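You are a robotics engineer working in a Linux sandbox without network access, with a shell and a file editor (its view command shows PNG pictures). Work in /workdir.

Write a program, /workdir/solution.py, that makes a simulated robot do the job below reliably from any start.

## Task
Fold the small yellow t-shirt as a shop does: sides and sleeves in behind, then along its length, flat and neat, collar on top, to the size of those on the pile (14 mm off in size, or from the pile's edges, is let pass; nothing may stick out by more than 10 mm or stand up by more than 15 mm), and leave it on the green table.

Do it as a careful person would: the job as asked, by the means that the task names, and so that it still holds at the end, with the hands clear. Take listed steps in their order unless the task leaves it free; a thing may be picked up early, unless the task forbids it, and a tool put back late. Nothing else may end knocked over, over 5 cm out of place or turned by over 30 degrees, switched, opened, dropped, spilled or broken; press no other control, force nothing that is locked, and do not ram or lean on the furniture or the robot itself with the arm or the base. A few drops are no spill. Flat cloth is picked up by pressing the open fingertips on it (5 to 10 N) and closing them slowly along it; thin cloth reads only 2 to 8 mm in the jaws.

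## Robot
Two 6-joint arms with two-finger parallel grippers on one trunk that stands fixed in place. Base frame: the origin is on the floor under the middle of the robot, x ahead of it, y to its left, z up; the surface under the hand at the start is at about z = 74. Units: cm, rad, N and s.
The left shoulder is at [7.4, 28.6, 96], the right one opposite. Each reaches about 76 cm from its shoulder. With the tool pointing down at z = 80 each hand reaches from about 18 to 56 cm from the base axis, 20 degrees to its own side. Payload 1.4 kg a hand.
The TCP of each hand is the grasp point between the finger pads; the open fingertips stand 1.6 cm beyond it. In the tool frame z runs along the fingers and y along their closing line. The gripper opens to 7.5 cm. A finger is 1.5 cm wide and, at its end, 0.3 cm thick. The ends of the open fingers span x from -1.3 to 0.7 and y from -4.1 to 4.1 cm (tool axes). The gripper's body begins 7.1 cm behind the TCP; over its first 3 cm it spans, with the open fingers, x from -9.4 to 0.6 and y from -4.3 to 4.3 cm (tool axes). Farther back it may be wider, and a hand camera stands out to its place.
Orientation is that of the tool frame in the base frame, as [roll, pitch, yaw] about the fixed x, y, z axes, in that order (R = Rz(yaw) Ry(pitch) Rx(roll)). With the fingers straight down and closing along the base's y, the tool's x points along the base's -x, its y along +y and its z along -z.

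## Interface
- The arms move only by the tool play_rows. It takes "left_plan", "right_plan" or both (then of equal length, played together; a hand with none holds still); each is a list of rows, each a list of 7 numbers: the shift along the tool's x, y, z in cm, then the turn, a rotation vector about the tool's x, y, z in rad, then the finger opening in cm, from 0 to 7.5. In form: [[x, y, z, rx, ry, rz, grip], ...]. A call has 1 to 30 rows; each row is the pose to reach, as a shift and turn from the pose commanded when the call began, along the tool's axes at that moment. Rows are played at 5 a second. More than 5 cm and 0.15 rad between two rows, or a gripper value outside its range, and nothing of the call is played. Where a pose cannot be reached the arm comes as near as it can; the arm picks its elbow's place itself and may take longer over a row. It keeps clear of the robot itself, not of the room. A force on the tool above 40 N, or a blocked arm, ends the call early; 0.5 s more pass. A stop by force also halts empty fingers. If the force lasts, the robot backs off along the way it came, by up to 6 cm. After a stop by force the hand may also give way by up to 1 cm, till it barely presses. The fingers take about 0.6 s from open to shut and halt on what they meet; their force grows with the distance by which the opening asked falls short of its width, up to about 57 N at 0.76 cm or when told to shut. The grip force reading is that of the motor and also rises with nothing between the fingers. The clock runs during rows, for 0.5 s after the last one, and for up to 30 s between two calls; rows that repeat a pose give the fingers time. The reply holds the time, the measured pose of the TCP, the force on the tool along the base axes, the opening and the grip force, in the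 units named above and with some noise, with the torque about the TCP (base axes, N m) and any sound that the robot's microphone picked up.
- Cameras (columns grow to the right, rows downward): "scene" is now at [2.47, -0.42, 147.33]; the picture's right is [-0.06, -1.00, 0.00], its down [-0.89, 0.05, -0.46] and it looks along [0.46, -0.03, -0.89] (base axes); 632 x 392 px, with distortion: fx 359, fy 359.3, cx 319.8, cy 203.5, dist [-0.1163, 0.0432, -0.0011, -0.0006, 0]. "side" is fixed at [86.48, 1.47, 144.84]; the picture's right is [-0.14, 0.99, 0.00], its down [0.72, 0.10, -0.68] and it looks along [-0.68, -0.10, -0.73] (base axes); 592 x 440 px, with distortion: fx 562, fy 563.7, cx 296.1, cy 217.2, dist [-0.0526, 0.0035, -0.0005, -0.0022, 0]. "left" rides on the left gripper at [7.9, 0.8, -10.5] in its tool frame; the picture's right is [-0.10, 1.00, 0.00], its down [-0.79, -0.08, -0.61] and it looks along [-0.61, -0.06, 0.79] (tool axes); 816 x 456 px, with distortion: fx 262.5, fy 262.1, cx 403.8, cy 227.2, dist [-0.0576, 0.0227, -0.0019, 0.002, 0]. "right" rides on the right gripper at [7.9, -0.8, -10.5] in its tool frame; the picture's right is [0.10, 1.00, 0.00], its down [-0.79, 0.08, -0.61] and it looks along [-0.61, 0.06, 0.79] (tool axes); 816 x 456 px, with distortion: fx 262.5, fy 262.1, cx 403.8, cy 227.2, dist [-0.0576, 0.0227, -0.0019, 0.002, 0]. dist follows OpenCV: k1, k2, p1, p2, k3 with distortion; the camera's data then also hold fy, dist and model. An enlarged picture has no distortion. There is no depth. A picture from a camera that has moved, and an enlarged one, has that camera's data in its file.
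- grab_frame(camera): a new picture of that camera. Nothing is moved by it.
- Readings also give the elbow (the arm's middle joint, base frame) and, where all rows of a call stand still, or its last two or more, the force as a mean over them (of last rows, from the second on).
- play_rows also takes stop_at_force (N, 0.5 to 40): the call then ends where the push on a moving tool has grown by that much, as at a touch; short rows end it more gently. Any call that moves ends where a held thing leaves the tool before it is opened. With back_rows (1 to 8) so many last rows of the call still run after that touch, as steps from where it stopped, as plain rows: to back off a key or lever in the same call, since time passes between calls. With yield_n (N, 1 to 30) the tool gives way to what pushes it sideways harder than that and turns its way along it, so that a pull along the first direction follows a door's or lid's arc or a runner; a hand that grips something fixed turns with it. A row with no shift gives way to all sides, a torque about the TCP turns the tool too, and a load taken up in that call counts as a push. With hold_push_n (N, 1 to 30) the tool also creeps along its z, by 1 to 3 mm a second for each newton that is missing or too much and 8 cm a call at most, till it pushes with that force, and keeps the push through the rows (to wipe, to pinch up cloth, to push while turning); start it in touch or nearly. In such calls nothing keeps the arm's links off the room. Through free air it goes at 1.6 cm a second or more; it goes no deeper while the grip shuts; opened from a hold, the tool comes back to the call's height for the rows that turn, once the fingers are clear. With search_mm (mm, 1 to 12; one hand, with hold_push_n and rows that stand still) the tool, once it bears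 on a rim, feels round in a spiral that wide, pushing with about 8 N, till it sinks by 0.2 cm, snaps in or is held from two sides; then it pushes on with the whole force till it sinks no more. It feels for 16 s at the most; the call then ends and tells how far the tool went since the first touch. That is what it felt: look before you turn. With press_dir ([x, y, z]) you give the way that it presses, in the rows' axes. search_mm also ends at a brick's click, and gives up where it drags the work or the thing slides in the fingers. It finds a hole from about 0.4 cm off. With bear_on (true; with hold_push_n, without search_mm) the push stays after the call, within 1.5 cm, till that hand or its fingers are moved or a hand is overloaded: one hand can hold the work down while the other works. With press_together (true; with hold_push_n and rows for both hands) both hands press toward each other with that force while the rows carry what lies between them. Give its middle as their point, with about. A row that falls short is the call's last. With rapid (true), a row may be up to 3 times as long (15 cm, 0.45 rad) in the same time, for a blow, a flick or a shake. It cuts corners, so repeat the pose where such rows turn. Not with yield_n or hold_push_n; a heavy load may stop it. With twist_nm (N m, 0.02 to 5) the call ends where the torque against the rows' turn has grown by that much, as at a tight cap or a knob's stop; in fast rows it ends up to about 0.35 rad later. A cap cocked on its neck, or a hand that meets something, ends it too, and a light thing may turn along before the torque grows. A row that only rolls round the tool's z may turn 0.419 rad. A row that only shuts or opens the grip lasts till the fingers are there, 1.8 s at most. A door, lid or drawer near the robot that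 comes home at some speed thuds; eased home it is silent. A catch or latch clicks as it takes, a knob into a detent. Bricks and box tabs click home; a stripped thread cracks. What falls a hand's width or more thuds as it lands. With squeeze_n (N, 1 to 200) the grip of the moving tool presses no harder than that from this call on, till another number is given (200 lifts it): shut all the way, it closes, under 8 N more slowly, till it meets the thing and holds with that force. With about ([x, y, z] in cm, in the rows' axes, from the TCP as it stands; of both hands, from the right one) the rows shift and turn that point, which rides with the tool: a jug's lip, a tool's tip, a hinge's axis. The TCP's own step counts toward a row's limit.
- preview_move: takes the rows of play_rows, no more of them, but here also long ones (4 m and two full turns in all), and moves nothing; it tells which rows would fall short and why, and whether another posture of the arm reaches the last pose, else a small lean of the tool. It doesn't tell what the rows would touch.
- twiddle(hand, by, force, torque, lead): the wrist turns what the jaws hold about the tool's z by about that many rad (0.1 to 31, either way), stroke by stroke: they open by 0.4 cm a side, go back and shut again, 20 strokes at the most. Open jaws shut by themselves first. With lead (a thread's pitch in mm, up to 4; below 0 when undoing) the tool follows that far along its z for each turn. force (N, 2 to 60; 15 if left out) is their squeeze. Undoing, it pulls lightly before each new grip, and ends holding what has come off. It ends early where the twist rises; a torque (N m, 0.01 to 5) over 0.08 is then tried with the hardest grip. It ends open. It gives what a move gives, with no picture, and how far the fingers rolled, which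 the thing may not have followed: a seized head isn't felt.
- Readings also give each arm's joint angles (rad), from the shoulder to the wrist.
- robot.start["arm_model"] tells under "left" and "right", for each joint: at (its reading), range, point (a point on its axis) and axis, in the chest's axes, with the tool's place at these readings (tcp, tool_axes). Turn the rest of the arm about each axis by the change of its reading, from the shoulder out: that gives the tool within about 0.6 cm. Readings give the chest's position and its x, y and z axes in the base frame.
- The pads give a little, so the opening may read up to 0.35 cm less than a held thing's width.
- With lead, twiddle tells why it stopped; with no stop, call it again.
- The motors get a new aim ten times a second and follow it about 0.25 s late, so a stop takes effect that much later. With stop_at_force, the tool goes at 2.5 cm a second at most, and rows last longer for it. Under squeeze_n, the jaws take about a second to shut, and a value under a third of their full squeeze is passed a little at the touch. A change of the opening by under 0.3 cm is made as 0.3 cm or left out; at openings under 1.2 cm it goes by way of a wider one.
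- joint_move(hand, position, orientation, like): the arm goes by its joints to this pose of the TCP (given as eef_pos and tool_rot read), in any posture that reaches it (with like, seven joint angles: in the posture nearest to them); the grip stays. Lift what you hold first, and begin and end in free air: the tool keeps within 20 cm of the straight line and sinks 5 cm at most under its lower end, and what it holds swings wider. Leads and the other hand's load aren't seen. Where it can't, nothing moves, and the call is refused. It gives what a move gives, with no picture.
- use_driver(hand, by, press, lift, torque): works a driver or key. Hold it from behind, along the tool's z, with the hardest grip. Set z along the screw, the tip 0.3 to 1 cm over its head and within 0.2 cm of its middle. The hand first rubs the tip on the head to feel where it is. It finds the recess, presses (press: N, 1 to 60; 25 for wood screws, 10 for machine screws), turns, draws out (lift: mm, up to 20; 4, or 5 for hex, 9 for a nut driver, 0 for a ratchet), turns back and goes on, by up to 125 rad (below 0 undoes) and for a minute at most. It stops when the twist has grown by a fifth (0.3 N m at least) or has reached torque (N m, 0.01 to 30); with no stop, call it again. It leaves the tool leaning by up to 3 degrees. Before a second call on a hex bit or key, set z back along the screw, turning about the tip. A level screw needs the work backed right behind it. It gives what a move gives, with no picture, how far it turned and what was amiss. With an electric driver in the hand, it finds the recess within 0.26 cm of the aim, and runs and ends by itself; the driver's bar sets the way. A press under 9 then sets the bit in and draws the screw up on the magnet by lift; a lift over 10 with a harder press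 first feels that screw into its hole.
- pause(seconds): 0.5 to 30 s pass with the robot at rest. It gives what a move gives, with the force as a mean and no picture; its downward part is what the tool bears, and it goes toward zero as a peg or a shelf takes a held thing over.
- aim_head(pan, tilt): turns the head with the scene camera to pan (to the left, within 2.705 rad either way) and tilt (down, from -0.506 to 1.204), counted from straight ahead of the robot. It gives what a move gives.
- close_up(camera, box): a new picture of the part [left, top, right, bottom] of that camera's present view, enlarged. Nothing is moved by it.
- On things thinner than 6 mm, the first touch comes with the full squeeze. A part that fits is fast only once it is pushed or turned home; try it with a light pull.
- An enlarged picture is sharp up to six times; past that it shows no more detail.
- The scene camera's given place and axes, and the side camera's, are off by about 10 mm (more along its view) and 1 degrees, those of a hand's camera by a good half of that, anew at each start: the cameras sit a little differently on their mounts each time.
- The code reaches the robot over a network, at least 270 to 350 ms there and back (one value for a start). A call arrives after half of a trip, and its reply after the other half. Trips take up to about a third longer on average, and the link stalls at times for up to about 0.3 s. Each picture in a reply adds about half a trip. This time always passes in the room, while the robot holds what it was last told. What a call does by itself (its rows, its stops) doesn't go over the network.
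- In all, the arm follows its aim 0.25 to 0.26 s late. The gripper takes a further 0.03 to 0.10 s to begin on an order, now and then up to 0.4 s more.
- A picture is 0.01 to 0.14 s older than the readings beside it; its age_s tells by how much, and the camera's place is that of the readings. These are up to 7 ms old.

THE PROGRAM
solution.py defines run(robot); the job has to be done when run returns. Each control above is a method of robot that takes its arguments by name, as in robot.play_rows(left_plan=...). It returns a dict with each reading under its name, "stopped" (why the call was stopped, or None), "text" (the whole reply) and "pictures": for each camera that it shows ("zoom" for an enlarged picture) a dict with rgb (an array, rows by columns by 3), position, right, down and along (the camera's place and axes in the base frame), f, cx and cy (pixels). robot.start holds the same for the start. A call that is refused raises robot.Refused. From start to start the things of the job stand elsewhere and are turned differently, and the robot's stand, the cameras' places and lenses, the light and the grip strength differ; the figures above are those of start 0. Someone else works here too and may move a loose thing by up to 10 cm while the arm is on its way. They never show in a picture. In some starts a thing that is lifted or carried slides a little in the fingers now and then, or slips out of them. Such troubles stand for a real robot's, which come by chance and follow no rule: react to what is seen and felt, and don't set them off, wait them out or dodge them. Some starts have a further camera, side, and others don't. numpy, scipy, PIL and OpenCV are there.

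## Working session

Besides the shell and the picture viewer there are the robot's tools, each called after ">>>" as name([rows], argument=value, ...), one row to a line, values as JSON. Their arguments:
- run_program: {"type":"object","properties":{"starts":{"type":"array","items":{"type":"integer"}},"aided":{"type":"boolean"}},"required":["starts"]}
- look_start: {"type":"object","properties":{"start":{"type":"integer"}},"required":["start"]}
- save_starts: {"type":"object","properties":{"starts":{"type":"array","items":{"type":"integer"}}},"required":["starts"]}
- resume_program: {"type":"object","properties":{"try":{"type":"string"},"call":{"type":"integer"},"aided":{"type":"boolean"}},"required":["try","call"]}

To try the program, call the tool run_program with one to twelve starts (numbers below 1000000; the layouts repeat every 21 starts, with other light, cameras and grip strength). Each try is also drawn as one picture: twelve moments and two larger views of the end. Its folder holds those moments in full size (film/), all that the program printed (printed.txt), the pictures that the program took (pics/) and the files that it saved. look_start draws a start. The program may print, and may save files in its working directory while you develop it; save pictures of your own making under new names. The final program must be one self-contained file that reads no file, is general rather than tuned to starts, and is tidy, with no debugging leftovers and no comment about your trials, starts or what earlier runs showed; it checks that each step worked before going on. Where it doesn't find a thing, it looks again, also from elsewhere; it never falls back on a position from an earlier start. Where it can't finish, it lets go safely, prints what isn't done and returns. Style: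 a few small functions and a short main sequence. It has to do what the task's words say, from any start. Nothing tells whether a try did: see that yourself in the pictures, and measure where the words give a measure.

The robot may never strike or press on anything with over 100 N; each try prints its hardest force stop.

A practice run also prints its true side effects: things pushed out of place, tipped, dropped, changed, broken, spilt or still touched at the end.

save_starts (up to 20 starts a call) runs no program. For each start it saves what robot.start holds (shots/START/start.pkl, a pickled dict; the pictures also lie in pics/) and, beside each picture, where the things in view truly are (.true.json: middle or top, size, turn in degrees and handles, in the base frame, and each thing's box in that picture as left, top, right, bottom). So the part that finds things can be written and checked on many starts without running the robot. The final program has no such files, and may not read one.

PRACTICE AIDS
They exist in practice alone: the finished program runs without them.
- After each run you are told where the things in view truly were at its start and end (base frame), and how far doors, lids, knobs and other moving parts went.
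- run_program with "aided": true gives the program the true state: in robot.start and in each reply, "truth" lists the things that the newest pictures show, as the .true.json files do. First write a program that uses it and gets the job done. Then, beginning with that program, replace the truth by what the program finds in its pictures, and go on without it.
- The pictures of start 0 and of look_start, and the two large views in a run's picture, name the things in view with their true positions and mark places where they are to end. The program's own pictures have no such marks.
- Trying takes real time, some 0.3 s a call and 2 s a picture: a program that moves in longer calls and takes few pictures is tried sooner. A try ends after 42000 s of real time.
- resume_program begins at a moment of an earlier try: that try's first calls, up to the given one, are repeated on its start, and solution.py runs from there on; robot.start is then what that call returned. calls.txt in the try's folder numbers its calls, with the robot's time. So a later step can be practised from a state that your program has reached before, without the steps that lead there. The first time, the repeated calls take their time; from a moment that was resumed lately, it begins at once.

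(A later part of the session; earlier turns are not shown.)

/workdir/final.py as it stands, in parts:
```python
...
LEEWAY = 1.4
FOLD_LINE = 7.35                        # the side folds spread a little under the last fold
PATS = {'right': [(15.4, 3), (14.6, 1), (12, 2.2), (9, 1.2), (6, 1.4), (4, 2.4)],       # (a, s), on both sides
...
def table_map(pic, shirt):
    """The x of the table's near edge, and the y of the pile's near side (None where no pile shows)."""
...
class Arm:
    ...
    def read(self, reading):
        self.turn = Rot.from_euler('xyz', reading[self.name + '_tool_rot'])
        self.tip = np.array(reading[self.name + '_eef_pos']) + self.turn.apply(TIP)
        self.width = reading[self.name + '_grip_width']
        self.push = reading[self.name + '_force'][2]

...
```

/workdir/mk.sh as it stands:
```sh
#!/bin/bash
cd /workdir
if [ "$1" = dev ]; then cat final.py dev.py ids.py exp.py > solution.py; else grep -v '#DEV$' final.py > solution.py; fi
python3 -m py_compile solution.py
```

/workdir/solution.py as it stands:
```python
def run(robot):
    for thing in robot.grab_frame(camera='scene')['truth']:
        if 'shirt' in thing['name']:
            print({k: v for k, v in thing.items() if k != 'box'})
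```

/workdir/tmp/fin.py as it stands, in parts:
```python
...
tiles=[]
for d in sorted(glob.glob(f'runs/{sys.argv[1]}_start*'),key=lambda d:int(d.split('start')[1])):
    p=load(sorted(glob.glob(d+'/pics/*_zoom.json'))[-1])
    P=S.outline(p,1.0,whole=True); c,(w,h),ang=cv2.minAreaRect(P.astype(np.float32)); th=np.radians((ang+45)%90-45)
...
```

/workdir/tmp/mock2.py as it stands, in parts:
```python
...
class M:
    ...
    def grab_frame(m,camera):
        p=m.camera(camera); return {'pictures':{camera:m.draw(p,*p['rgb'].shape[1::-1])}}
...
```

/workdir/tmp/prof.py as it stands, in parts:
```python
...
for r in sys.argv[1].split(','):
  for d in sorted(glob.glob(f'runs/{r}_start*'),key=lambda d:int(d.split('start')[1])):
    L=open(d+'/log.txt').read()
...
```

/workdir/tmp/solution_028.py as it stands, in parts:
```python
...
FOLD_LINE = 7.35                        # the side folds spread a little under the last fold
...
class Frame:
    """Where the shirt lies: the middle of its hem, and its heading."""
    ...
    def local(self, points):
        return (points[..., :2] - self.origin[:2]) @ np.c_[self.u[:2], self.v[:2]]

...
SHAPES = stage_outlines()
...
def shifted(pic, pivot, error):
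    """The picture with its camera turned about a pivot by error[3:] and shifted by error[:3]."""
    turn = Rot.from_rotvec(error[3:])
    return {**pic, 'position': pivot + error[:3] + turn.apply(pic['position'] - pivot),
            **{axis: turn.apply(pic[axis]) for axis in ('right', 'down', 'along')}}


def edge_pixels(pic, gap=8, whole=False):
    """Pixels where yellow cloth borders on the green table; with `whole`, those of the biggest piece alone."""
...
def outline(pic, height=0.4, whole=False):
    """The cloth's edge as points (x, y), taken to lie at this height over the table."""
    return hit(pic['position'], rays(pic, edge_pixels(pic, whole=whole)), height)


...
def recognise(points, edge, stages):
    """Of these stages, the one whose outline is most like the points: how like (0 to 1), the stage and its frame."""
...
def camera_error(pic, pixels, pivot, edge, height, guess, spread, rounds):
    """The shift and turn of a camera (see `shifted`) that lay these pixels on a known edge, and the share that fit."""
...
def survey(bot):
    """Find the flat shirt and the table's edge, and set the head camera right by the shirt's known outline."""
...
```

>>> resume_program(try="028_start1110", call=155, aided=true)

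```text
start 1110: the program ran to its end; ended at 282 s after 1 calls; force stops 0; side effects: none; picture: runs/038_start1110/film.png
truly, at the start (base frame, cm): green table top [64.0, -15.0, 74.0], turned -90.0 degrees; small yellow t-shirt middle [53.3, -7.4, 74.2], its own corners (two of the hem, then the upper outer ends) [[34.7, -20.3, 74.2], [35.5, 6.6, 74.5], [62.7, 13.2, 74.3], [61.4, -28.6, 74.3]], the middle of its top edge [69.3, -7.9, 74.2], 100% lying open; folded teal t-shirt middle [43.8, -46.0, 77.0], turned -85.0 degrees
truly, at the end (base frame, cm): green table top [64.0, -15.0, 74.0], turned -90.0 degrees; small yellow t-shirt middle [46.2, -3.0, 75.2], its own corners (two of the hem, then the upper outer ends) [[36.5, -5.2, 74.7], [37.0, 0.8, 74.7], [47.0, -5.6, 74.9], [44.6, 1.5, 75.8]], the middle of its top edge [38.9, -3.7, 75.3], 28% lying open; folded teal t-shirt middle [43.8, -46.0, 77.0], turned -85.0 degrees; folded white t-shirt middle [44.9, -46.5, 75.0], turned -87.0 degrees
{'name': 'small yellow t-shirt', 'centre': [46.2, -3.0, 75.2], 'corners': [[36.7, 4.7, 74.6], [35.9, -9.5, 74.7], [52.8, -10.4, 76.3], [53.7, 3.8, 74.6]], 'top_z': 77.0, 'own_corners': [[36.5, -5.2, 74.7], [37.0, 0.8, 74.7], [47.0, -5.6, 74.9], [44.6, 1.5, 75.8]], 'lies_open': 0.28, 'neck': [38.9, -3.7, 75.3]}
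{'name': 'folded teal t-shirt', 'centre': [43.8, -46.0, 77.0], 'size': [16.3, 17.8, 2.0], 'yaw': -85.0, 'tilt': 0, 'foot_top_z': [76.0, 78.0]}
{'name': 'folded white t-shirt', 'centre': [44.9, -46.5, 75.0], 'size': [16.3, 17.8, 2.0], 'yaw': -87.0, 'tilt': 0, 'foot_top_z': [73.8, 76.2]}
```

>>> resume_program(try="028_start20", call=151, aided=true)

```text
start 20: the program ran to its end; ended at 273 s after 1 calls; force stops 0; side effects: none; picture: runs/039_start20/film.png
truly, at the start (base frame, cm): green table top [64.0, -25.0, 74.0], turned -90.0 degrees; small yellow t-shirt middle [56.5, -15.6, 74.2], its own corners (two of the hem, then the upper outer ends) [[39.6, -30.7, 74.2], [37.1, -3.9, 74.5], [63.3, 6.1, 74.3], [67.1, -35.6, 74.3]], the middle of its top edge [72.5, -14.1, 74.2], 100% lying open; folded teal t-shirt middle [49.0, -54.3, 77.0], turned -120.0 degrees
truly, at the end (base frame, cm): green table top [64.0, -25.0, 74.0], turned -90.0 degrees; small yellow t-shirt middle [46.5, -3.2, 75.2], its own corners (two of the hem, then the upper outer ends) [[37.0, -8.8, 74.7], [37.3, 2.6, 74.6], [45.9, -6.8, 75.1], [45.1, 0.1, 75.4]], the middle of its top edge [38.9, -3.4, 74.6], 29% lying open; folded teal t-shirt middle [49.0, -54.3, 77.0], turned -120.0 degrees; folded white t-shirt middle [49.2, -55.5, 75.0], turned -122.0 degrees
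{'name': 'small yellow t-shirt', 'centre': [46.5, -3.2, 75.2], 'corners': [[53.8, 4.1, 74.6], [36.9, 4.7, 75.1], [36.8, -10.9, 75.0], [53.8, -10.4, 74.7]], 'top_z': 77.1, 'own_corners': [[37.0, -8.8, 74.7], [37.3, 2.6, 74.6], [45.9, -6.8, 75.1], [45.1, 0.1, 75.4]], 'lies_open': 0.29, 'neck': [38.9, -3.4, 74.6]}
{'name': 'folded teal t-shirt', 'centre': [49.0, -54.3, 77.0], 'size': [16.3, 17.8, 2.0], 'yaw': -120.0, 'tilt': 0, 'foot_top_z': [76.0, 78.0]}
{'name': 'folded white t-shirt', 'centre': [49.2, -55.5, 75.0], 'size': [16.3, 17.8, 2.0], 'yaw': -122.0, 'tilt': 0, 'foot_top_z': [73.8, 76.2]}
```

>>> resume_program(try="028_start1092", call=193, aided=true)

```text
start 1092: the program ran to its end; ended at 356 s after 1 calls; force stops 0; side effects: none; picture: runs/040_start1092/film.png
truly, at the start (base frame, cm): green table top [64.0, -30.0, 74.0], turned -90.0 degrees; small yellow t-shirt middle [52.1, -21.9, 74.2], its own corners (two of the hem, then the upper outer ends) [[35.4, -37.2, 74.2], [32.5, -10.4, 74.5], [58.6, -0.2, 74.3], [63.0, -41.7, 74.3]], the middle of its top edge [68.1, -20.2, 74.2], 100% lying open
truly, at the end (base frame, cm): green table top [64.0, -30.0, 74.0], turned -90.0 degrees; small yellow t-shirt middle [45.7, -2.1, 75.3], its own corners (two of the hem, then the upper outer ends) [[36.6, -7.8, 74.7], [36.2, 2.8, 74.7], [44.8, -0.3, 74.5], [44.1, -0.7, 75.5]], the middle of its top edge [38.1, -3.1, 74.7], 29% lying open; folded teal t-shirt middle [41.4, -57.4, 77.0], turned -83.0 degrees; folded white t-shirt middle [42.6, -57.6, 75.0], turned -85.0 degrees
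{'name': 'small yellow t-shirt', 'centre': [45.7, -2.1, 75.3], 'corners': [[52.0, 5.5, 76.2], [35.6, 4.9, 75.1], [36.8, -10.8, 74.8], [53.6, -8.5, 76.1]], 'top_z': 77.2, 'own_corners': [[36.6, -7.8, 74.7], [36.2, 2.8, 74.7], [44.8, -0.3, 74.5], [44.1, -0.7, 75.5]], 'lies_open': 0.29, 'neck': [38.1, -3.1, 74.7]}
{'name': 'folded teal t-shirt', 'centre': [41.4, -57.4, 77.0], 'size': [16.3, 17.8, 2.0], 'yaw': -83.0, 'tilt': 0, 'foot_top_z': [76.0, 78.0]}
{'name': 'folded white t-shirt', 'centre': [42.6, -57.6, 75.0], 'size': [16.3, 17.8, 2.0], 'yaw': -85.0, 'tilt': 0, 'foot_top_z': [73.8, 76.2]}
```

```bash
cd /workdir && cp tmp/solution_028.py solution.py && cmp solution.py runs/028_start20/solution.py && echo "solution.py restored to the tested program"
```

```text
solution.py restored to the tested program
```

```bash
cd /workdir && cmp solution.py tmp/solution_028.py
cat > tmp/wid.py <<'E'
"""width of the folded shirt along its sides, head camera set right as in survey(); true corners from the replays"""
import sys,glob,json,ast,cv2,numpy as np
sys.path.insert(0,'/workdir'); import solution as S
def load(f):
    j=json.load(open(f)); j={k:(np.array(v,float) if isinstance(v,list) else v) for k,v in j.items()}
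    j['rgb']=cv2.imread(f[:-5]+'.png')[...,::-1].copy(); return j
rows=[];tiles=[]
for d in sorted(glob.glob(f'runs/{sys.argv[1]}_start*'),key=lambda d:int(d.split('start')[1])):
    n=d.split('start')[1]; Z=sorted(glob.glob(d+'/pics/*_zoom.json')); Z=[z for z in Z if 'true' not in z]; p0=load(Z[0])
    sh=S.recognise(S.outline(p0,whole=True),-np.inf,[S.FLAT])[2]; known=np.array([sh(a,s)[:2] for a,s in S.SHAPES[S.FLAT]])
    err=sh(17,0),S.camera_error(p0,S.edge_pixels(p0,whole=True),sh(17,0),known,0.4,np.zeros(6),np.array([2,2,1.5,.025,.025,.03]),((0.6,100),(0.2,150)))[0]
    p=S.shifted(load(Z[-1]),*err); P=S.outline(p,1.2,whole=True)
    c,_,ang=cv2.minAreaRect(P.astype(np.float32)); F=S.Frame(*c,np.radians((ang+45)%90-45)); Q=F.local(P)
    w=[]
    for a in np.arange(-7.5,7.6,1.0):
        m=np.abs(Q[:,0]-a)<.5; l,r=Q[m&(Q[:,1]>5),1],Q[m&(Q[:,1]<-5),1]; w.append(np.median(l)-np.median(r) if len(l) and len(r) else np.nan)
    w=np.array(w); tw=[np.nan]*2
    for f in glob.glob(f'runs/*_start{n}/printed.txt'):
        for l in open(f):
            if l.startswith("{'name': 'small"):
                C=np.array(ast.literal_eval(l)['corners'])[:,:2]; C=C[np.argsort(C[:,0])]; tw=[np.linalg.norm(C[0]-C[1]),np.linalg.norm(C[2]-C[3])]
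    rows.append([np.ptp(Q[:,1]),np.nanmedian(w),np.nanmean(w[:2]),np.nanmean(w[-2:]),*tw])
    print(n.rjust(5),'outline %.1f  median %.1f | near the hem %.1f  near the fold %.1f | true corners hem %.1f fold %.1f'%tuple(rows[-1]))
print('mean',np.nanmean(rows,0).round(2),'sd',np.nanstd(rows,0).round(2))
E
OMP_NUM_THREADS=1 python3 tmp/wid.py 028 2>&1 | grep -v Warn; OMP_NUM_THREADS=1 python3 tmp/wid.py 027 2>&1 | grep -E "outline|mean \[" | cut -c1-80
```

```text
   20 outline 16.6  median 16.0 | near the hem 15.8  near the fold 15.1 | true corners hem 15.6 fold 14.5
 1092 outline 16.5  median 16.0 | near the hem 16.0  near the fold 15.0 | true corners hem 15.7 fold 14.1
 1093 outline 16.5  median 15.8 | near the hem 15.1  near the fold 14.8 | true corners hem 14.7 fold 14.3
 1095 outline 16.9  median 16.2 | near the hem 15.0  near the fold 15.2 | true corners hem 14.7 fold 14.6
 1097 outline 15.7  median 15.0 | near the hem 14.5  near the fold 14.5 | true corners hem 14.6 fold 14.4
 1099 outline 16.2  median 15.8 | near the hem 15.8  near the fold 15.0 | true corners hem 15.6 fold 14.2
 1101 outline 16.9  median 16.3 | near the hem 15.9  near the fold 15.8 | true corners hem 15.5 fold 15.2
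 1103 outline 15.7  median 15.0 | near the hem 14.7  near the fold 14.6 | true corners hem 14.5 fold 14.5
 1105 outline 17.4  median 16.4 | near the hem 16.3  near the fold 15.8 | true corners hem 16.1 fold 15.3
 1107 outline 15.9  median 15.5 | near the hem 15.4  near the fold 15.0 | true corners hem 15.1 fold 14.5
 1108 outline 16.7  median 15.8 | near the hem 15.5  near the fold 15.0 | true corners hem 15.4 fold 14.6
 1110 outline 15.7  median 15.3 | near the hem 14.3  near the fold 14.6 | true corners hem 14.2 fold 14.2
mean [16.4  15.75 15.35 15.03 15.15 14.55] sd [0.54 0.46 0.62 0.41 0.56 0.36]
 1058 outline 16.7  median 15.8 | near the hem 16.6  near the fold 14.9 | true c
 1072 outline 17.0  median 16.2 | near the hem 15.6  near the fold 15.6 | true c
 1074 outline 17.1  median 16.7 | near the hem 16.3  near the fold 15.7 | true c
 1077 outline 15.6  median 15.2 | near the hem 14.4  near the fold 14.8 | true c
 1078 outline 17.4  median 16.5 | near the hem 15.8  near the fold 15.9 | true c
 1081 outline 16.2  median 15.7 | near the hem 14.3  near the fold 15.2 | true c
 1082 outline 16.5  median 16.0 | near the hem 14.6  near the fold 15.3 | true c
 1083 outline 17.3  median 16.4 | near the hem 16.2  near the fold 15.8 | true c
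 1084 outline 16.6  median 16.0 | near the hem 15.6  near the fold 15.3 | true c
 1085 outline 16.3  median 15.7 | near the hem 15.5  near the fold 15.0 | true c
 1087 outline 16.6  median 15.9 | near the hem 15.2  near the fold 15.2 | true c
 1088 outline 16.1  median 15.7 | near the hem 15.4  near the fold 15.4 | true c
mean [16.63 15.99 15.45 15.35   nan   nan] sd [0.5  0.39 0.7  0.33  nan  nan]
```

```bash
cd /workdir && cat >> tmp/wid.py <<'E'
E
cat > tmp/wid2.py <<'E'
import sys,glob,json,cv2,numpy as np,warnings
warnings.simplefilter('ignore')
sys.path.insert(0,'/workdir'); import solution as S
def load(f):
    j=json.load(open(f)); j={k:(np.array(v,float) if isinstance(v,list) else v) for k,v in j.items()}
    j['rgb']=cv2.imread(f[:-5]+'.png')[...,::-1].copy(); return j
def widths(Q,As):
    w=[]
    for a in As:
        m=np.abs(Q[:,0]-a)<.5; l,r=Q[m&(Q[:,1]>5),1],Q[m&(Q[:,1]<-5),1]; w.append(np.median(l)-np.median(r) if len(l) and len(r) else np.nan)
    return np.array(w)
def one(d):
    Z=[z for z in sorted(glob.glob(d+'/pics/*_zoom.json')) if 'true' not in z]; p0=load(Z[0]); SC=[z for z in sorted(glob.glob(d+'/pics/*_scene.json')) if 'true' not in z]
    sh=S.recognise(S.outline(p0,whole=True),-np.inf,[S.FLAT])[2]; known=np.array([sh(a,s)[:2] for a,s in S.SHAPES[S.FLAT]])
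    err=sh(17,0),S.camera_error(p0,S.edge_pixels(p0,whole=True),sh(17,0),known,0.4,np.zeros(6),np.array([2,2,1.5,.025,.025,.03]),((0.6,100),(0.2,150)))[0]
    edge=S.table_map(S.shifted(load(SC[1]),*err),sh)[0]
    strip=None
    for f in SC[2:]:
        k=int(f.split('/')[-1][:3]); z=[x for x in Z if int(x.split('/')[-1][:3])==k+1]
        if not z: continue
        P=S.outline(S.shifted(load(z[0]),*err),0.6,whole=True); like,st,F=S.recognise(P,edge,[0,1,2,3])
        if st==2 and like>.7: strip=widths(F.local(P),np.arange(1.5,33)); break
    P=S.outline(S.shifted(load(Z[-1]),*err),1.2,whole=True); c,_,ang=cv2.minAreaRect(P.astype(np.float32)); Q=S.Frame(*c,np.radians((ang+45)%90-45)).local(P)
    s=[np.nan]*3 if strip is None else [np.nanmean(strip[:4]),np.nanmean(strip[14:19]),np.nanmean(strip[24:30])]
    return d[5:],round(edge/5)*5,*s,np.ptp(Q[:,1]),np.nanmedian(widths(Q,np.arange(-7.5,7.6)))
from multiprocessing import Pool
R=sorted(Pool(8).map(one,[d for r in sys.argv[1].split(',') for d in glob.glob(f'runs/{r}_start*')]),key=lambda r:(r[1],r[-1]))
for r in R: print('%-14s edge %d strip hem %.1f waist %.1f chest %.1f -> outline %.1f median %.1f'%r)
A=np.array([r[1:] for r in R],float)
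for e in (25,30,35): print(e,np.nanmean(A[A[:,0]==e],0).round(2),np.nanstd(A[A[:,0]==e],0).round(2))
E
OMP_NUM_THREADS=1 python3 tmp/wid2.py 027,028
```

```text
028_start1093  edge 20 strip hem 14.6 waist 14.7 chest 14.6 -> outline 16.5 median 15.8
028_start1107  edge 25 strip hem 14.9 waist 14.6 chest 14.4 -> outline 15.9 median 15.5
027_start1058  edge 25 strip hem 15.0 waist 14.6 chest 14.3 -> outline 16.7 median 15.8
027_start1072  edge 25 strip hem 14.7 waist 14.8 chest 15.1 -> outline 17.0 median 16.2
027_start1083  edge 25 strip hem 15.5 waist 15.1 chest 15.1 -> outline 17.3 median 16.4
028_start1103  edge 30 strip hem 14.7 waist 14.7 chest 14.5 -> outline 15.7 median 15.0
028_start1110  edge 30 strip hem 13.6 waist 14.2 chest 14.4 -> outline 15.7 median 15.3
027_start1085  edge 30 strip hem 15.0 waist 14.6 chest 14.6 -> outline 16.3 median 15.7
027_start1088  edge 30 strip hem 14.9 waist 14.9 chest 15.1 -> outline 16.1 median 15.7
028_start1099  edge 30 strip hem 15.3 waist 14.8 chest 14.7 -> outline 16.2 median 15.8
028_start1108  edge 30 strip hem 15.1 waist 14.8 chest 14.7 -> outline 16.7 median 15.8
027_start1087  edge 30 strip hem 15.0 waist 14.7 chest 14.7 -> outline 16.6 median 15.9
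028_start1092  edge 30 strip hem 15.0 waist 14.8 chest 14.8 -> outline 16.5 median 16.0
028_start20    edge 30 strip hem 15.1 waist 14.8 chest 15.0 -> outline 16.6 median 16.0
027_start1084  edge 30 strip hem 15.3 waist 14.8 chest 14.9 -> outline 16.6 median 16.0
028_start1095  edge 30 strip hem 15.0 waist 14.8 chest 15.0 -> outline 16.9 median 16.2
028_start1101  edge 30 strip hem 14.9 waist 14.9 chest 15.0 -> outline 16.9 median 16.3
028_start1105  edge 30 strip hem 15.3 waist 15.2 chest 15.4 -> outline 17.4 median 16.4
027_start1078  edge 30 strip hem 14.7 waist 14.9 chest 15.4 -> outline 17.4 median 16.5
027_start1074  edge 30 strip hem 15.2 waist 15.2 chest 15.4 -> outline 17.1 median 16.7
027_start1077  edge 35 strip hem 14.7 waist 14.8 chest 14.9 -> outline 15.6 median 15.2
027_start1081  edge 35 strip hem 14.9 waist 14.9 chest 15.3 -> outline 16.2 median 15.7
027_start1082  edge 35 strip hem 15.0 waist 14.8 chest 14.5 -> outline 16.5 median 16.0
028_start1097  edge 40 strip hem 14.9 waist 14.6 chest 13.9 -> outline 15.7 median 15.0
25 [25.   15.03 14.78 14.73 16.73 15.98] [0.   0.27 0.2  0.34 0.52 0.37]
30 [30.   14.95 14.82 14.91 16.59 15.95] [0.   0.4  0.23 0.32 0.51 0.42]
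35 [35.   14.86 14.81 14.9  16.13 15.63] [0.   0.13 0.05 0.34 0.38 0.32]
```

```bash
cd /workdir && ls shots | tr '\n' ' ' | cut -c1-200; python3 - <<'E'
import json,glob
E={}
for d in glob.glob('shots/*'):
    try: n=int(d.split('/')[1])
    except: continue
    for f in glob.glob(d+'/pics/*scene.true.json'):
        j=json.load(open(f)); j=j if isinstance(j,list) else list(j.values())[0]
        for o in j:
            if 'green table' in o['name']: E[n%21]=(o.get('top') or o.get('centre'))[0]-34
E[20]=30; print(sorted(E.items())); json.dump(E,open('tmp/edges.json','w'))
E
python3 - <<'E'
s=open('/workdir/tmp/wid2.py').read()
s=s.replace("return d[5:],round(edge/5)*5,","return d[5:],json.load(open('tmp/edges.json'))[str(int(d.split('start')[1])%21)],edge,").replace("edge %d strip","edge %d seen %.1f strip")
s=s.replace("R=sorted(Pool(8).map(one,","def safe(d):\n    try: return one(d)\n    except Exception as e: return None\nR=sorted(filter(None,Pool(8).map(safe,").replace("_start*')]),key","_start*')])),key")
s=s.replace("for r in R: print(","R=[r for r in R if r[-2]<19 and r[-1]==r[-1]]\nfor r in R:\n  if r[1]==35 or r[-1]<15.5 or r[-2]>17.3: print(").replace("print(e,np","print(e,(A[:,0]==e).sum(),np")
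open('/workdir/tmp/wid2.py','w').write(s)
E
OMP_NUM_THREADS=1 python3 tmp/wid2.py 022,023,026,027,028
```

```text
0 1 10 100 11 12 121 13 14 142 15 16 163 17 18 184 19 2 205 226 247 268 3 37 4 5 58 6 7 79 8 9 Traceback (most recent call last):
  File "<stdin>", line 8, in <module>
TypeError: 'float' object is not iterable
Traceback (most recent call last):
  File "/workdir/tmp/wid2.py", line 35, in <module>
    for e in (25,30,35): print(e,(A[:,0]==e).sum(),np.nanmean(A[A[:,0]==e],0).round(2),np.nanstd(A[A[:,0]==e],0).round(2))
                                  ~^^^^^
IndexError: too many indices for array: array is 1-dimensional, but 2 were indexed
```

```bash
cd /workdir && python3 - <<'E'
import json,glob
E={}
for n in range(20):
    for f in glob.glob(f'shots/{n}/pics/*scene.true.json'):
        j=json.load(open(f)); j=j if isinstance(j,list) else next(v for v in j.values() if isinstance(v,list) and v and isinstance(v[0],dict))
        for o in j:
            if 'green table' in o['name']: E[n]=round((o.get('top') or o.get('centre'))[0]-34)
E[20]=30; print(sorted(E.items())); json.dump(E,open('tmp/edges.json','w'))
E
OMP_NUM_THREADS=1 python3 tmp/wid2.py 022,023,026,027,028 2>&1 | tail -40
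```

```text
[(0, 30), (1, 25), (2, 25), (3, 30), (4, 30), (5, 35), (6, 35), (7, 30), (8, 25), (9, 30), (10, 35), (11, 35), (12, 30), (13, 30), (14, 30), (15, 25), (16, 30), (17, 30), (18, 30), (19, 25), (20, 30)]
026_start1058  edge 25 seen 26.0 strip hem nan waist nan chest nan -> outline 15.6 median 13.0
023_start1030  edge 25 seen 24.2 strip hem 14.7 waist 14.7 chest 14.6 -> outline 16.1 median 15.5
028_start1107  edge 25 seen 26.2 strip hem 14.9 waist 14.6 chest 14.4 -> outline 15.9 median 15.5
022_start1010  edge 25 seen 25.4 strip hem 14.7 waist 14.6 chest 14.6 -> outline 16.0 median 15.5
028_start1110  edge 30 seen 30.0 strip hem 13.6 waist 14.2 chest 14.4 -> outline 15.7 median 15.3
022_start1025  edge 30 seen 27.0 strip hem 14.9 waist 14.7 chest 14.7 -> outline 16.2 median 15.4
026_start1089  edge 30 seen 28.4 strip hem 14.6 waist 14.8 chest 15.1 -> outline 16.2 median 15.5
027_start1083  edge 30 seen 26.8 strip hem 15.5 waist 15.1 chest 15.1 -> outline 17.3 median 16.4
028_start1105  edge 30 seen 28.7 strip hem 15.3 waist 15.2 chest 15.4 -> outline 17.4 median 16.4
027_start1078  edge 30 seen 28.6 strip hem 14.7 waist 14.9 chest 15.4 -> outline 17.4 median 16.5
026_start1067  edge 30 seen 29.5 strip hem 15.2 waist 15.1 chest 15.2 -> outline 17.3 median 16.5
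026_start1062  edge 30 seen 30.3 strip hem 13.4 waist 14.9 chest 15.2 -> outline 17.6 median 16.7
026_start1050  edge 30 seen 30.0 strip hem 15.6 waist 15.6 chest 15.2 -> outline 17.5 median 16.8
028_start1097  edge 35 seen 38.1 strip hem 14.9 waist 14.6 chest 13.9 -> outline 15.7 median 15.0
022_start1013  edge 35 seen 35.8 strip hem 14.8 waist 14.5 chest 13.9 -> outline 15.3 median 15.0
028_start1103  edge 35 seen 32.4 strip hem 14.7 waist 14.7 chest 14.5 -> outline 15.7 median 15.0
027_start1077  edge 35 seen 37.0 strip hem 14.7 waist 14.8 chest 14.9 -> outline 15.6 median 15.2
026_start1055  edge 35 seen 32.9 strip hem 14.9 waist 14.5 chest 14.3 -> outline 16.2 median 15.4
023_start1035  edge 35 seen 33.4 strip hem 15.2 waist 14.8 chest 14.8 -> outline 16.2 median 15.7
027_start1081  edge 35 seen 34.7 strip hem 14.9 waist 14.9 chest 15.3 -> outline 16.2 median 15.7
023_start1040  edge 35 seen 31.3 strip hem 15.1 waist 14.8 chest 14.9 -> outline 16.5 median 15.8
027_start1082  edge 35 seen 36.4 strip hem 15.0 waist 14.8 chest 14.5 -> outline 16.5 median 16.0
023_start1039  edge 35 seen 29.6 strip hem 14.8 waist 15.0 chest 15.4 -> outline 17.2 median 16.4
023_start11    edge 35 seen 33.5 strip hem 15.4 waist 16.0 chest 15.7 -> outline 17.1 median 16.6
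022_start11    edge 35 seen 33.5 strip hem 14.8 waist 16.1 chest 16.3 -> outline 17.9 median 17.2
25 14 [25.   24.71 14.95 14.71 14.69 16.58 15.77] [0.   1.44 0.37 0.12 0.23 0.48 0.84]
30 32 [30.   29.28 14.99 14.89 14.97 16.69 16.05] [0.   1.14 0.47 0.23 0.27 0.51 0.4 ]
35 12 [35.   34.05 14.93 14.96 14.87 16.34 15.75] [0.   2.36 0.21 0.52 0.69 0.73 0.68]
```

```bash
cd /workdir && sed -i 's/^FOLD_LINE = 7.35                        #/FOLD_LINE = 7.5                         #/' final.py && ./mk.sh && diff solution.py tmp/solution_028.py; OMP_NUM_THREADS=1 python3 tmp/mock.py 2>&1 | tail -3; cp solution.py tmp/solution_041.py
```

```text
32c32
< FOLD_LINE = 7.5                         # the side folds spread a little under the last fold
---
> FOLD_LINE = 7.35                        # the side folds spread a little under the last fold
Folded to 16.8 x 15.8 cm.
218.39999999999998
84 7ef8fea953944fd21a613c721f73ca64
```

>>> run_program(starts=[1115,1117,1118,1119,1121,1123,1124,1125,1126,1127,1130,1132])

```text
start 1115: the program ran to its end; ended at 248 s after 142 calls; force stops 0; side effects: none; picture: runs/041_start1115/film.png
truly, at the start (base frame, cm): green table top [59.0, -30.0, 74.0], turned -90.0 degrees; small yellow t-shirt middle [49.4, -19.2, 74.2], its own corners (two of the hem, then the upper outer ends) [[28.6, -28.0, 74.2], [34.9, -1.8, 74.5], [62.9, -0.9, 74.3], [53.1, -41.6, 74.3]], the middle of its top edge [65.1, -23.0, 74.2], 100% lying open
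truly, at the end (base frame, cm): green table top [59.0, -30.0, 74.0], turned -90.0 degrees; small yellow t-shirt middle [41.2, -0.6, 75.2], its own corners (two of the hem, then the upper outer ends) [[31.4, -5.7, 74.7], [32.1, 5.3, 74.6], [43.9, -0.6, 74.5], [39.7, 2.9, 75.9]], the middle of its top edge [34.1, -1.7, 75.1], 29% lying open; folded teal t-shirt middle [40.6, -57.6, 77.0], turned -125.0 degrees; folded white t-shirt middle [40.7, -58.4, 75.0], turned -127.0 degrees
Folded to 17.5 x 16.3 cm.

start 1117: the program ran to its end; ended at 285 s after 160 calls; force stops 0; side effects: none; picture: runs/041_start1117/film.png
truly, at the start (base frame, cm): green table top [64.0, -30.0, 74.0], turned -90.0 degrees; small yellow t-shirt middle [49.0, -21.6, 74.2], its own corners (two of the hem, then the upper outer ends) [[32.2, -36.8, 74.2], [29.5, -10.1, 74.5], [55.5, 0.1, 74.3], [59.8, -41.5, 74.3]], the middle of its top edge [65.0, -19.9, 74.2], 100% lying open
truly, at the end (base frame, cm): green table top [64.0, -30.0, 74.0], turned -90.0 degrees; small yellow t-shirt middle [43.5, -3.4, 75.2], its own corners (two of the hem, then the upper outer ends) [[33.8, -8.0, 74.7], [34.6, 2.1, 75.2], [45.0, -1.3, 74.5], [44.4, -2.8, 75.7]], the middle of its top edge [35.3, -3.2, 74.6], 30% lying open; folded teal t-shirt middle [46.0, -59.9, 77.0], turned -71.0 degrees; folded white t-shirt middle [47.1, -59.9, 75.0], turned -74.0 degrees
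Folded to 16.7 x 17.0 cm.

start 1118: the program ran to its end; ended at 243 s after 140 calls; force stops 0; side effects: none; picture: runs/041_start1118/film.png
truly, at the start (base frame, cm): green table top [69.0, -30.0, 74.0], turned -90.0 degrees; small yellow t-shirt middle [57.2, -22.2, 74.2], its own corners (two of the hem, then the upper outer ends) [[40.0, -37.0, 74.2], [38.0, -10.1, 74.5], [64.3, -0.7, 74.3], [67.5, -42.4, 74.3]], the middle of its top edge [73.2, -21.0, 74.2], 100% lying open; folded teal t-shirt middle [49.2, -58.6, 77.0], turned -105.0 degrees
truly, at the end (base frame, cm): green table top [69.0, -30.0, 74.0], turned -90.0 degrees; small yellow t-shirt middle [45.0, 0.5, 75.1], its own corners (two of the hem, then the upper outer ends) [[35.0, -2.8, 75.7], [35.8, 3.7, 74.7], [48.5, 1.9, 74.5], [43.8, 4.2, 76.1]], the middle of its top edge [37.6, -0.5, 74.7], 29% lying open; folded teal t-shirt middle [49.2, -58.6, 77.0], turned -105.0 degrees; folded white t-shirt middle [49.7, -60.4, 75.0], turned -107.0 degrees
Folded to 17.4 x 16.2 cm.

start 1119: the program ran to its end; ended at 285 s after 158 calls; force stops 0; side effects: none; picture: runs/041_start1119/film.png
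truly, at the start (base frame, cm): green table top [69.0, -30.0, 74.0], turned -90.0 degrees; small yellow t-shirt middle [57.9, -21.1, 74.2], its own corners (two of the hem, then the upper outer ends) [[43.3, -38.4, 74.2], [37.2, -12.2, 74.5], [61.7, 1.2, 74.3], [71.3, -39.5, 74.3]], the middle of its top edge [73.6, -17.4, 74.2], 100% lying open; folded teal t-shirt middle [48.0, -54.6, 77.0], turned -101.0 degrees
truly, at the end (base frame, cm): green table top [69.0, -30.0, 74.0], turned -90.0 degrees; small yellow t-shirt middle [45.8, 2.1, 75.1], its own corners (two of the hem, then the upper outer ends) [[36.4, 0.9, 75.1], [37.1, 7.6, 75.4], [46.7, 0.7, 74.5], [43.9, 4.7, 75.1]], the middle of its top edge [38.2, 1.4, 75.0], 30% lying open; folded teal t-shirt middle [48.0, -54.6, 77.0], turned -101.0 degrees; folded white t-shirt middle [48.6, -56.3, 75.0], turned -104.0 degrees
Folded to 17.2 x 16.7 cm.

start 1121: the program ran to its end; ended at 244 s after 141 calls; force stops 0; side effects: none; picture: runs/041_start1121/film.png
truly, at the start (base frame, cm): green table top [59.0, -30.0, 74.0], turned -90.0 degrees; small yellow t-shirt middle [47.7, -20.6, 74.2], its own corners (two of the hem, then the upper outer ends) [[27.5, -30.9, 74.2], [31.8, -4.4, 74.5], [59.7, -1.3, 74.3], [53.0, -42.6, 74.3]], the middle of its top edge [63.5, -23.1, 74.2], 100% lying open; folded teal t-shirt middle [39.5, -60.0, 77.0], turned -57.0 degrees; folded white t-shirt middle [40.5, -60.1, 75.0], turned -60.0 degrees
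truly, at the end (base frame, cm): green table top [59.0, -30.0, 74.0], turned -90.0 degrees; small yellow t-shirt middle [43.5, -1.8, 75.2], its own corners (two of the hem, then the upper outer ends) [[33.2, -4.0, 75.1], [34.3, 4.1, 74.7], [45.1, -3.6, 74.5], [42.3, 2.6, 76.2]], the middle of its top edge [36.4, -1.3, 74.6], 28% lying open; folded teal t-shirt middle [39.5, -60.0, 77.0], turned -57.0 degrees; folded white t-shirt middle [40.5, -60.1, 75.0], turned -60.0 degrees
Folded to 17.3 x 15.9 cm.

start 1123: the program ran to its end; ended at 275 s after 155 calls; force stops 0; side effects: none; picture: runs/041_start1123/film.png
truly, at the start (base frame, cm): green table top [69.0, -25.0, 74.0], turned -90.0 degrees; small yellow t-shirt middle [60.0, -14.9, 74.2], its own corners (two of the hem, then the upper outer ends) [[41.0, -27.3, 74.2], [42.6, -0.4, 74.5], [70.0, 5.4, 74.3], [67.4, -36.3, 74.3]], the middle of its top edge [76.0, -15.9, 74.2], 100% lying open; folded teal t-shirt middle [51.1, -51.1, 77.0], turned -101.0 degrees; folded white t-shirt middle [51.8, -52.8, 75.0], turned -104.0 degrees
truly, at the end (base frame, cm): green table top [69.0, -25.0, 74.0], turned -90.0 degrees; small yellow t-shirt middle [47.5, -1.8, 75.1], its own corners (two of the hem, then the upper outer ends) [[37.8, -7.4, 75.6], [37.9, 3.1, 75.6], [45.8, -3.3, 74.5], [46.4, 1.6, 75.1]], the middle of its top edge [39.8, -2.2, 74.6], 32% lying open; folded teal t-shirt middle [51.1, -51.1, 77.0], turned -101.0 degrees; folded white t-shirt middle [51.8, -52.8, 75.0], turned -104.0 degrees
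Not done: the shirt is folded, but to 17.2 x 17.9 cm, not to the size of the pile.

start 1124: the program ran to its end; ended at 274 s after 160 calls; force stops 0; side effects: none; picture: runs/041_start1124/film.png
truly, at the start (base frame, cm): green table top [69.0, -30.0, 74.0], turned -90.0 degrees; small yellow t-shirt middle [55.9, -21.4, 74.2], its own corners (two of the hem, then the upper outer ends) [[40.6, -38.1, 74.2], [35.5, -11.7, 74.5], [60.6, 0.8, 74.3], [68.5, -40.3, 74.3]], the middle of its top edge [71.7, -18.4, 74.2], 100% lying open; folded teal t-shirt middle [47.9, -51.8, 77.0], turned -85.0 degrees; folded white t-shirt middle [49.1, -52.3, 75.0], turned -87.0 degrees
truly, at the end (base frame, cm): green table top [69.0, -30.0, 74.0], turned -90.0 degrees; small yellow t-shirt middle [46.3, 2.4, 75.3], its own corners (two of the hem, then the upper outer ends) [[36.8, 0.4, 74.7], [37.2, 6.3, 74.6], [46.6, 2.1, 74.5], [47.0, 4.2, 75.0]], the middle of its top edge [38.3, 1.4, 74.9], 28% lying open; folded teal t-shirt middle [47.9, -51.8, 77.0], turned -85.0 degrees; folded white t-shirt middle [49.1, -52.3, 75.0], turned -87.0 degrees
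Folded to 17.0 x 16.2 cm.

start 1125: the program ran to its end; ended at 280 s after 154 calls; force stops 0; side effects: none; picture: runs/041_start1125/film.png
truly, at the start (base frame, cm): green table top [64.0, -20.0, 74.0], turned -90.0 degrees; small yellow t-shirt middle [53.0, -6.7, 74.2], its own corners (two of the hem, then the upper outer ends) [[34.2, -19.5, 74.2], [35.3, 7.4, 74.5], [62.5, 13.8, 74.3], [60.9, -27.9, 74.3]], the middle of its top edge [69.0, -7.3, 74.2], 100% lying open
truly, at the end (base frame, cm): green table top [64.0, -20.0, 74.0], turned -90.0 degrees; small yellow t-shirt middle [43.7, -1.3, 75.2], its own corners (two of the hem, then the upper outer ends) [[34.6, -7.3, 74.7], [33.9, 2.9, 75.2], [44.3, -0.4, 74.5], [42.3, 1.0, 75.3]], the middle of its top edge [36.2, -1.5, 74.6], 29% lying open; folded teal t-shirt middle [54.3, -49.9, 77.0], turned -56.0 degrees
Folded to 17.2 x 16.7 cm.

start 1126: the program ran to its end; ended at 270 s after 153 calls; force stops 0; side effects: none; picture: runs/041_start1126/film.png
truly, at the start (base frame, cm): green table top [64.0, -20.0, 74.0], turned -90.0 degrees; small yellow t-shirt middle [54.9, -9.4, 74.2], its own corners (two of the hem, then the upper outer ends) [[35.6, -21.4, 74.2], [37.8, 5.4, 74.5], [65.2, 10.7, 74.3], [62.0, -31.0, 74.3]], the middle of its top edge [70.9, -10.7, 74.2], 100% lying open
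truly, at the end (base frame, cm): green table top [64.0, -20.0, 74.0], turned -90.0 degrees; small yellow t-shirt middle [43.1, 0.4, 75.1], its own corners (two of the hem, then the upper outer ends) [[33.1, -3.9, 75.3], [34.2, 6.3, 74.7], [45.1, 0.0, 74.5], [41.6, 3.0, 75.3]], the middle of its top edge [35.4, 0.1, 74.6], 31% lying open
Folded to 17.2 x 17.0 cm.

start 1127: the program ran to its end; ended at 283 s after 161 calls; force stops 0; side effects: none; picture: runs/041_start1127/film.png
truly, at the start (base frame, cm): green table top [64.0, -15.0, 74.0], turned -90.0 degrees; small yellow t-shirt middle [57.0, -6.2, 74.2], its own corners (two of the hem, then the upper outer ends) [[37.3, -17.5, 74.2], [40.5, 9.3, 74.5], [68.1, 13.5, 74.3], [63.2, -28.0, 74.3]], the middle of its top edge [72.9, -8.1, 74.2], 100% lying open; folded teal t-shirt middle [45.5, -41.8, 77.0], turned -121.0 degrees
truly, at the end (base frame, cm): green table top [64.0, -15.0, 74.0], turned -90.0 degrees; small yellow t-shirt middle [46.0, -3.2, 75.1], its own corners (two of the hem, then the upper outer ends) [[37.6, -9.3, 74.7], [36.9, 0.8, 75.2], [46.2, -3.4, 74.5], [44.3, 1.1, 75.7]], the middle of its top edge [38.1, -3.6, 74.6], 30% lying open; folded teal t-shirt middle [45.5, -41.8, 77.0], turned -121.0 degrees; folded white t-shirt middle [45.7, -42.8, 75.0], turned -124.0 degrees
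Folded to 16.6 x 16.5 cm.

start 1130: the program ran to its end; ended at 271 s after 154 calls; force stops 0; side effects: none; picture: runs/041_start1130/film.png
truly, at the start (base frame, cm): green table top [64.0, -20.0, 74.0], turned -90.0 degrees; small yellow t-shirt middle [56.2, -8.6, 74.2], its own corners (two of the hem, then the upper outer ends) [[37.4, -21.3, 74.2], [38.6, 5.6, 74.5], [65.8, 11.9, 74.3], [64.0, -29.9, 74.3]], the middle of its top edge [72.2, -9.3, 74.2], 100% lying open; folded teal t-shirt middle [42.1, -50.4, 77.0], turned -87.0 degrees
truly, at the end (base frame, cm): green table top [64.0, -20.0, 74.0], turned -90.0 degrees; small yellow t-shirt middle [42.4, -4.7, 75.2], its own corners (two of the hem, then the upper outer ends) [[33.0, -10.7, 74.7], [33.2, 0.6, 74.7], [45.4, -4.1, 74.9], [42.0, -1.9, 75.8]], the middle of its top edge [35.1, -5.1, 74.6], 29% lying open; folded teal t-shirt middle [42.1, -50.4, 77.0], turned -87.0 degrees; folded white t-shirt middle [43.1, -51.1, 75.0], turned -90.0 degrees
Folded to 17.1 x 16.3 cm.

start 1132: the program ran to its end; ended at 245 s after 138 calls; force stops 0; side effects: none; picture: runs/041_start1132/film.png
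truly, at the start (base frame, cm): green table top [59.0, -20.0, 74.0], turned -90.0 degrees; small yellow t-shirt middle [46.1, -10.9, 74.2], its own corners (two of the hem, then the upper outer ends) [[27.8, -24.3, 74.2], [27.9, 2.6, 74.5], [54.9, 10.0, 74.3], [54.8, -31.8, 74.3]], the middle of its top edge [62.1, -11.0, 74.2], 100% lying open
truly, at the end (base frame, cm): green table top [59.0, -20.0, 74.0], turned -90.0 degrees; small yellow t-shirt middle [46.5, -1.0, 75.2], its own corners (two of the hem, then the upper outer ends) [[37.4, -7.3, 74.7], [36.9, 3.9, 74.9], [46.9, -1.0, 74.5], [45.2, 1.9, 75.3]], the middle of its top edge [39.4, -2.2, 74.7], 29% lying open; folded teal t-shirt middle [45.8, -46.3, 77.0], turned -70.0 degrees; folded white t-shirt middle [46.9, -46.2, 75.0], turned -73.0 degrees
Folded to 17.4 x 17.1 cm.
```

```bash
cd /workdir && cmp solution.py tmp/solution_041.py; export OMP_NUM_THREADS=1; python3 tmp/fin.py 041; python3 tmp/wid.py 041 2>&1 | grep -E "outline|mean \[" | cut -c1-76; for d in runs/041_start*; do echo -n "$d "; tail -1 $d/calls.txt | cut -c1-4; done
```

```text
1115 box [18.9 16.7] beyond side line far/near/left/right [0.4 0.  0.2 0.4]
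1117 box [17.9 17.2] beyond side line far/near/left/right [0.1 0.1 0.2 0.2]
1118 box [18.6 16.4] beyond side line far/near/left/right [0.5 0.1 0.2 0.3]
1119 box [17.8 16.3] beyond side line far/near/left/right [0.5 0.1 0.1 0.4]
1121 box [18.4 16.1] beyond side line far/near/left/right [0.1 0.1 0.2 0.1]
1123 box [17.9 17.6] beyond side line far/near/left/right [0.3 0.  0.1 0.4]
1124 box [18.  16.4] beyond side line far/near/left/right [0.1 0.1 0.3 0.3]
1125 box [18.7 16.8] beyond side line far/near/left/right [0.3 0.  0.4 0.1]
1126 box [18.2 16.9] beyond side line far/near/left/right [0.5 0.1 0.1 0.3]
1127 box [17.4 16.4] beyond side line far/near/left/right [0.3 0.1 0.2 0.2]
1130 box [18.2 16.4] beyond side line far/near/left/right [0.1 0.1 0.2 0.3]
1132 box [18.6 17.5] beyond side line far/near/left/right [0.4 0.1 0.2 0.3]
 1115 outline 16.4  median 15.6 | near the hem 15.0  near the fold 14.9 | tr
 1117 outline 17.1  median 16.6 | near the hem 17.0  near the fold 15.9 | tr
 1118 outline 16.3  median 15.7 | near the hem 15.4  near the fold 14.9 | tr
 1119 outline 16.8  median 16.2 | near the hem 15.7  near the fold 15.6 | tr
 1121 outline 16.0  median 15.6 | near the hem 15.0  near the fold 14.8 | tr
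 1123 outline 17.9  median 17.4 | near the hem 17.6  near the fold 16.4 | tr
 1124 outline 16.4  median 15.6 | near the hem 14.6  near the fold 15.0 | tr
 1125 outline 16.8  median 16.2 | near the hem 16.2  near the fold 15.6 | tr
 1126 outline 17.1  median 16.7 | near the hem 16.7  near the fold 15.7 | tr
 1127 outline 16.6  median 16.3 | near the hem 16.3  near the fold 15.5 | tr
 1130 outline 16.4  median 15.6 | near the hem 15.4  near the fold 15.0 | tr
 1132 outline 17.2  median 16.5 | near the hem 16.2  near the fold 16.1 | tr
mean [16.75 16.17 15.93 15.45   nan   nan] sd [0.49 0.55 0.86 0.51  nan  nan
runs/041_start1115 142 
runs/041_start1117 160 
runs/041_start1118 140 
runs/041_start1119 158 
runs/041_start1121 141 
runs/041_start1123 155 
runs/041_start1124 160 
runs/041_start1125 154 
runs/041_start1126 153 
runs/041_start1127 161 
runs/041_start1130 154 
runs/041_start1132 138 
```

View /workdir/tmp/a.png

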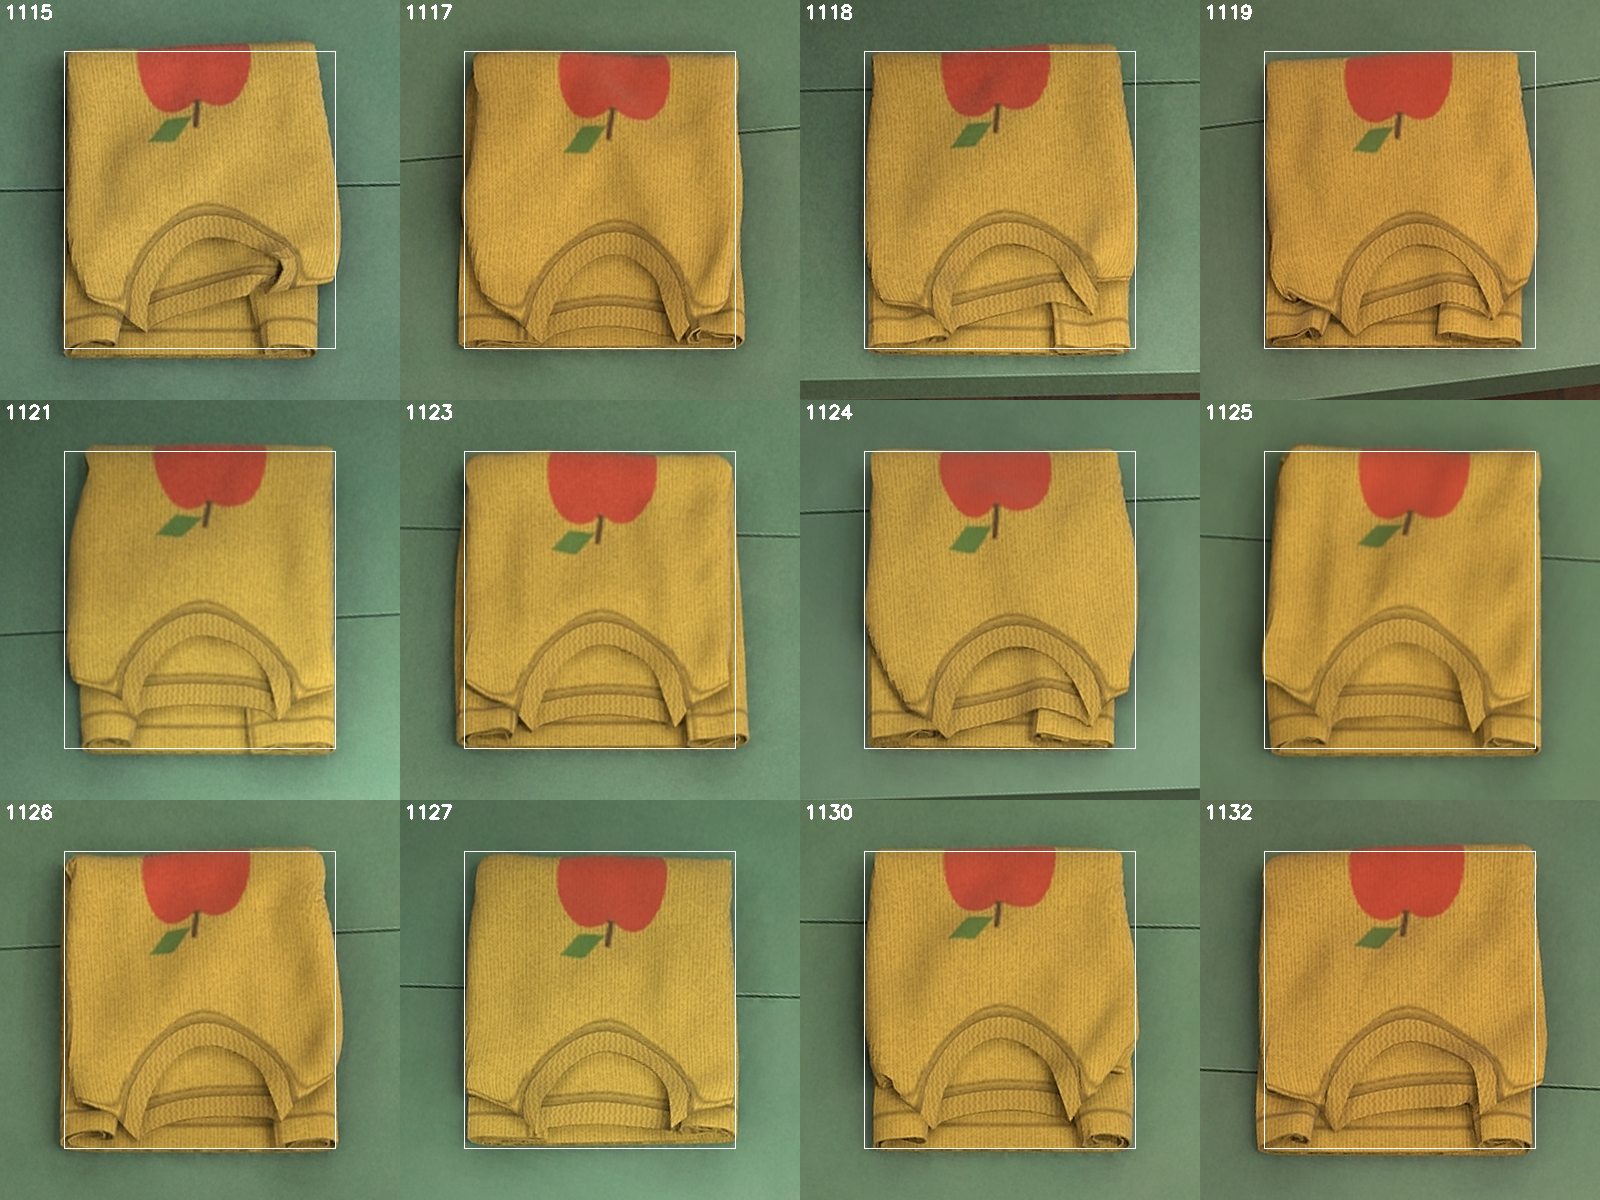

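```bash
cd /workdir && cat > tmp/probe_truth.py <<'E'
def run(robot):
    for thing in robot.grab_frame(camera='scene')['truth']:
        if 'yellow' in thing['name']:
            print({k: thing[k] for k in ('name', 'corners', 'top_z')})
E
cp tmp/probe_truth.py solution.py
```

```text
(no output)
```

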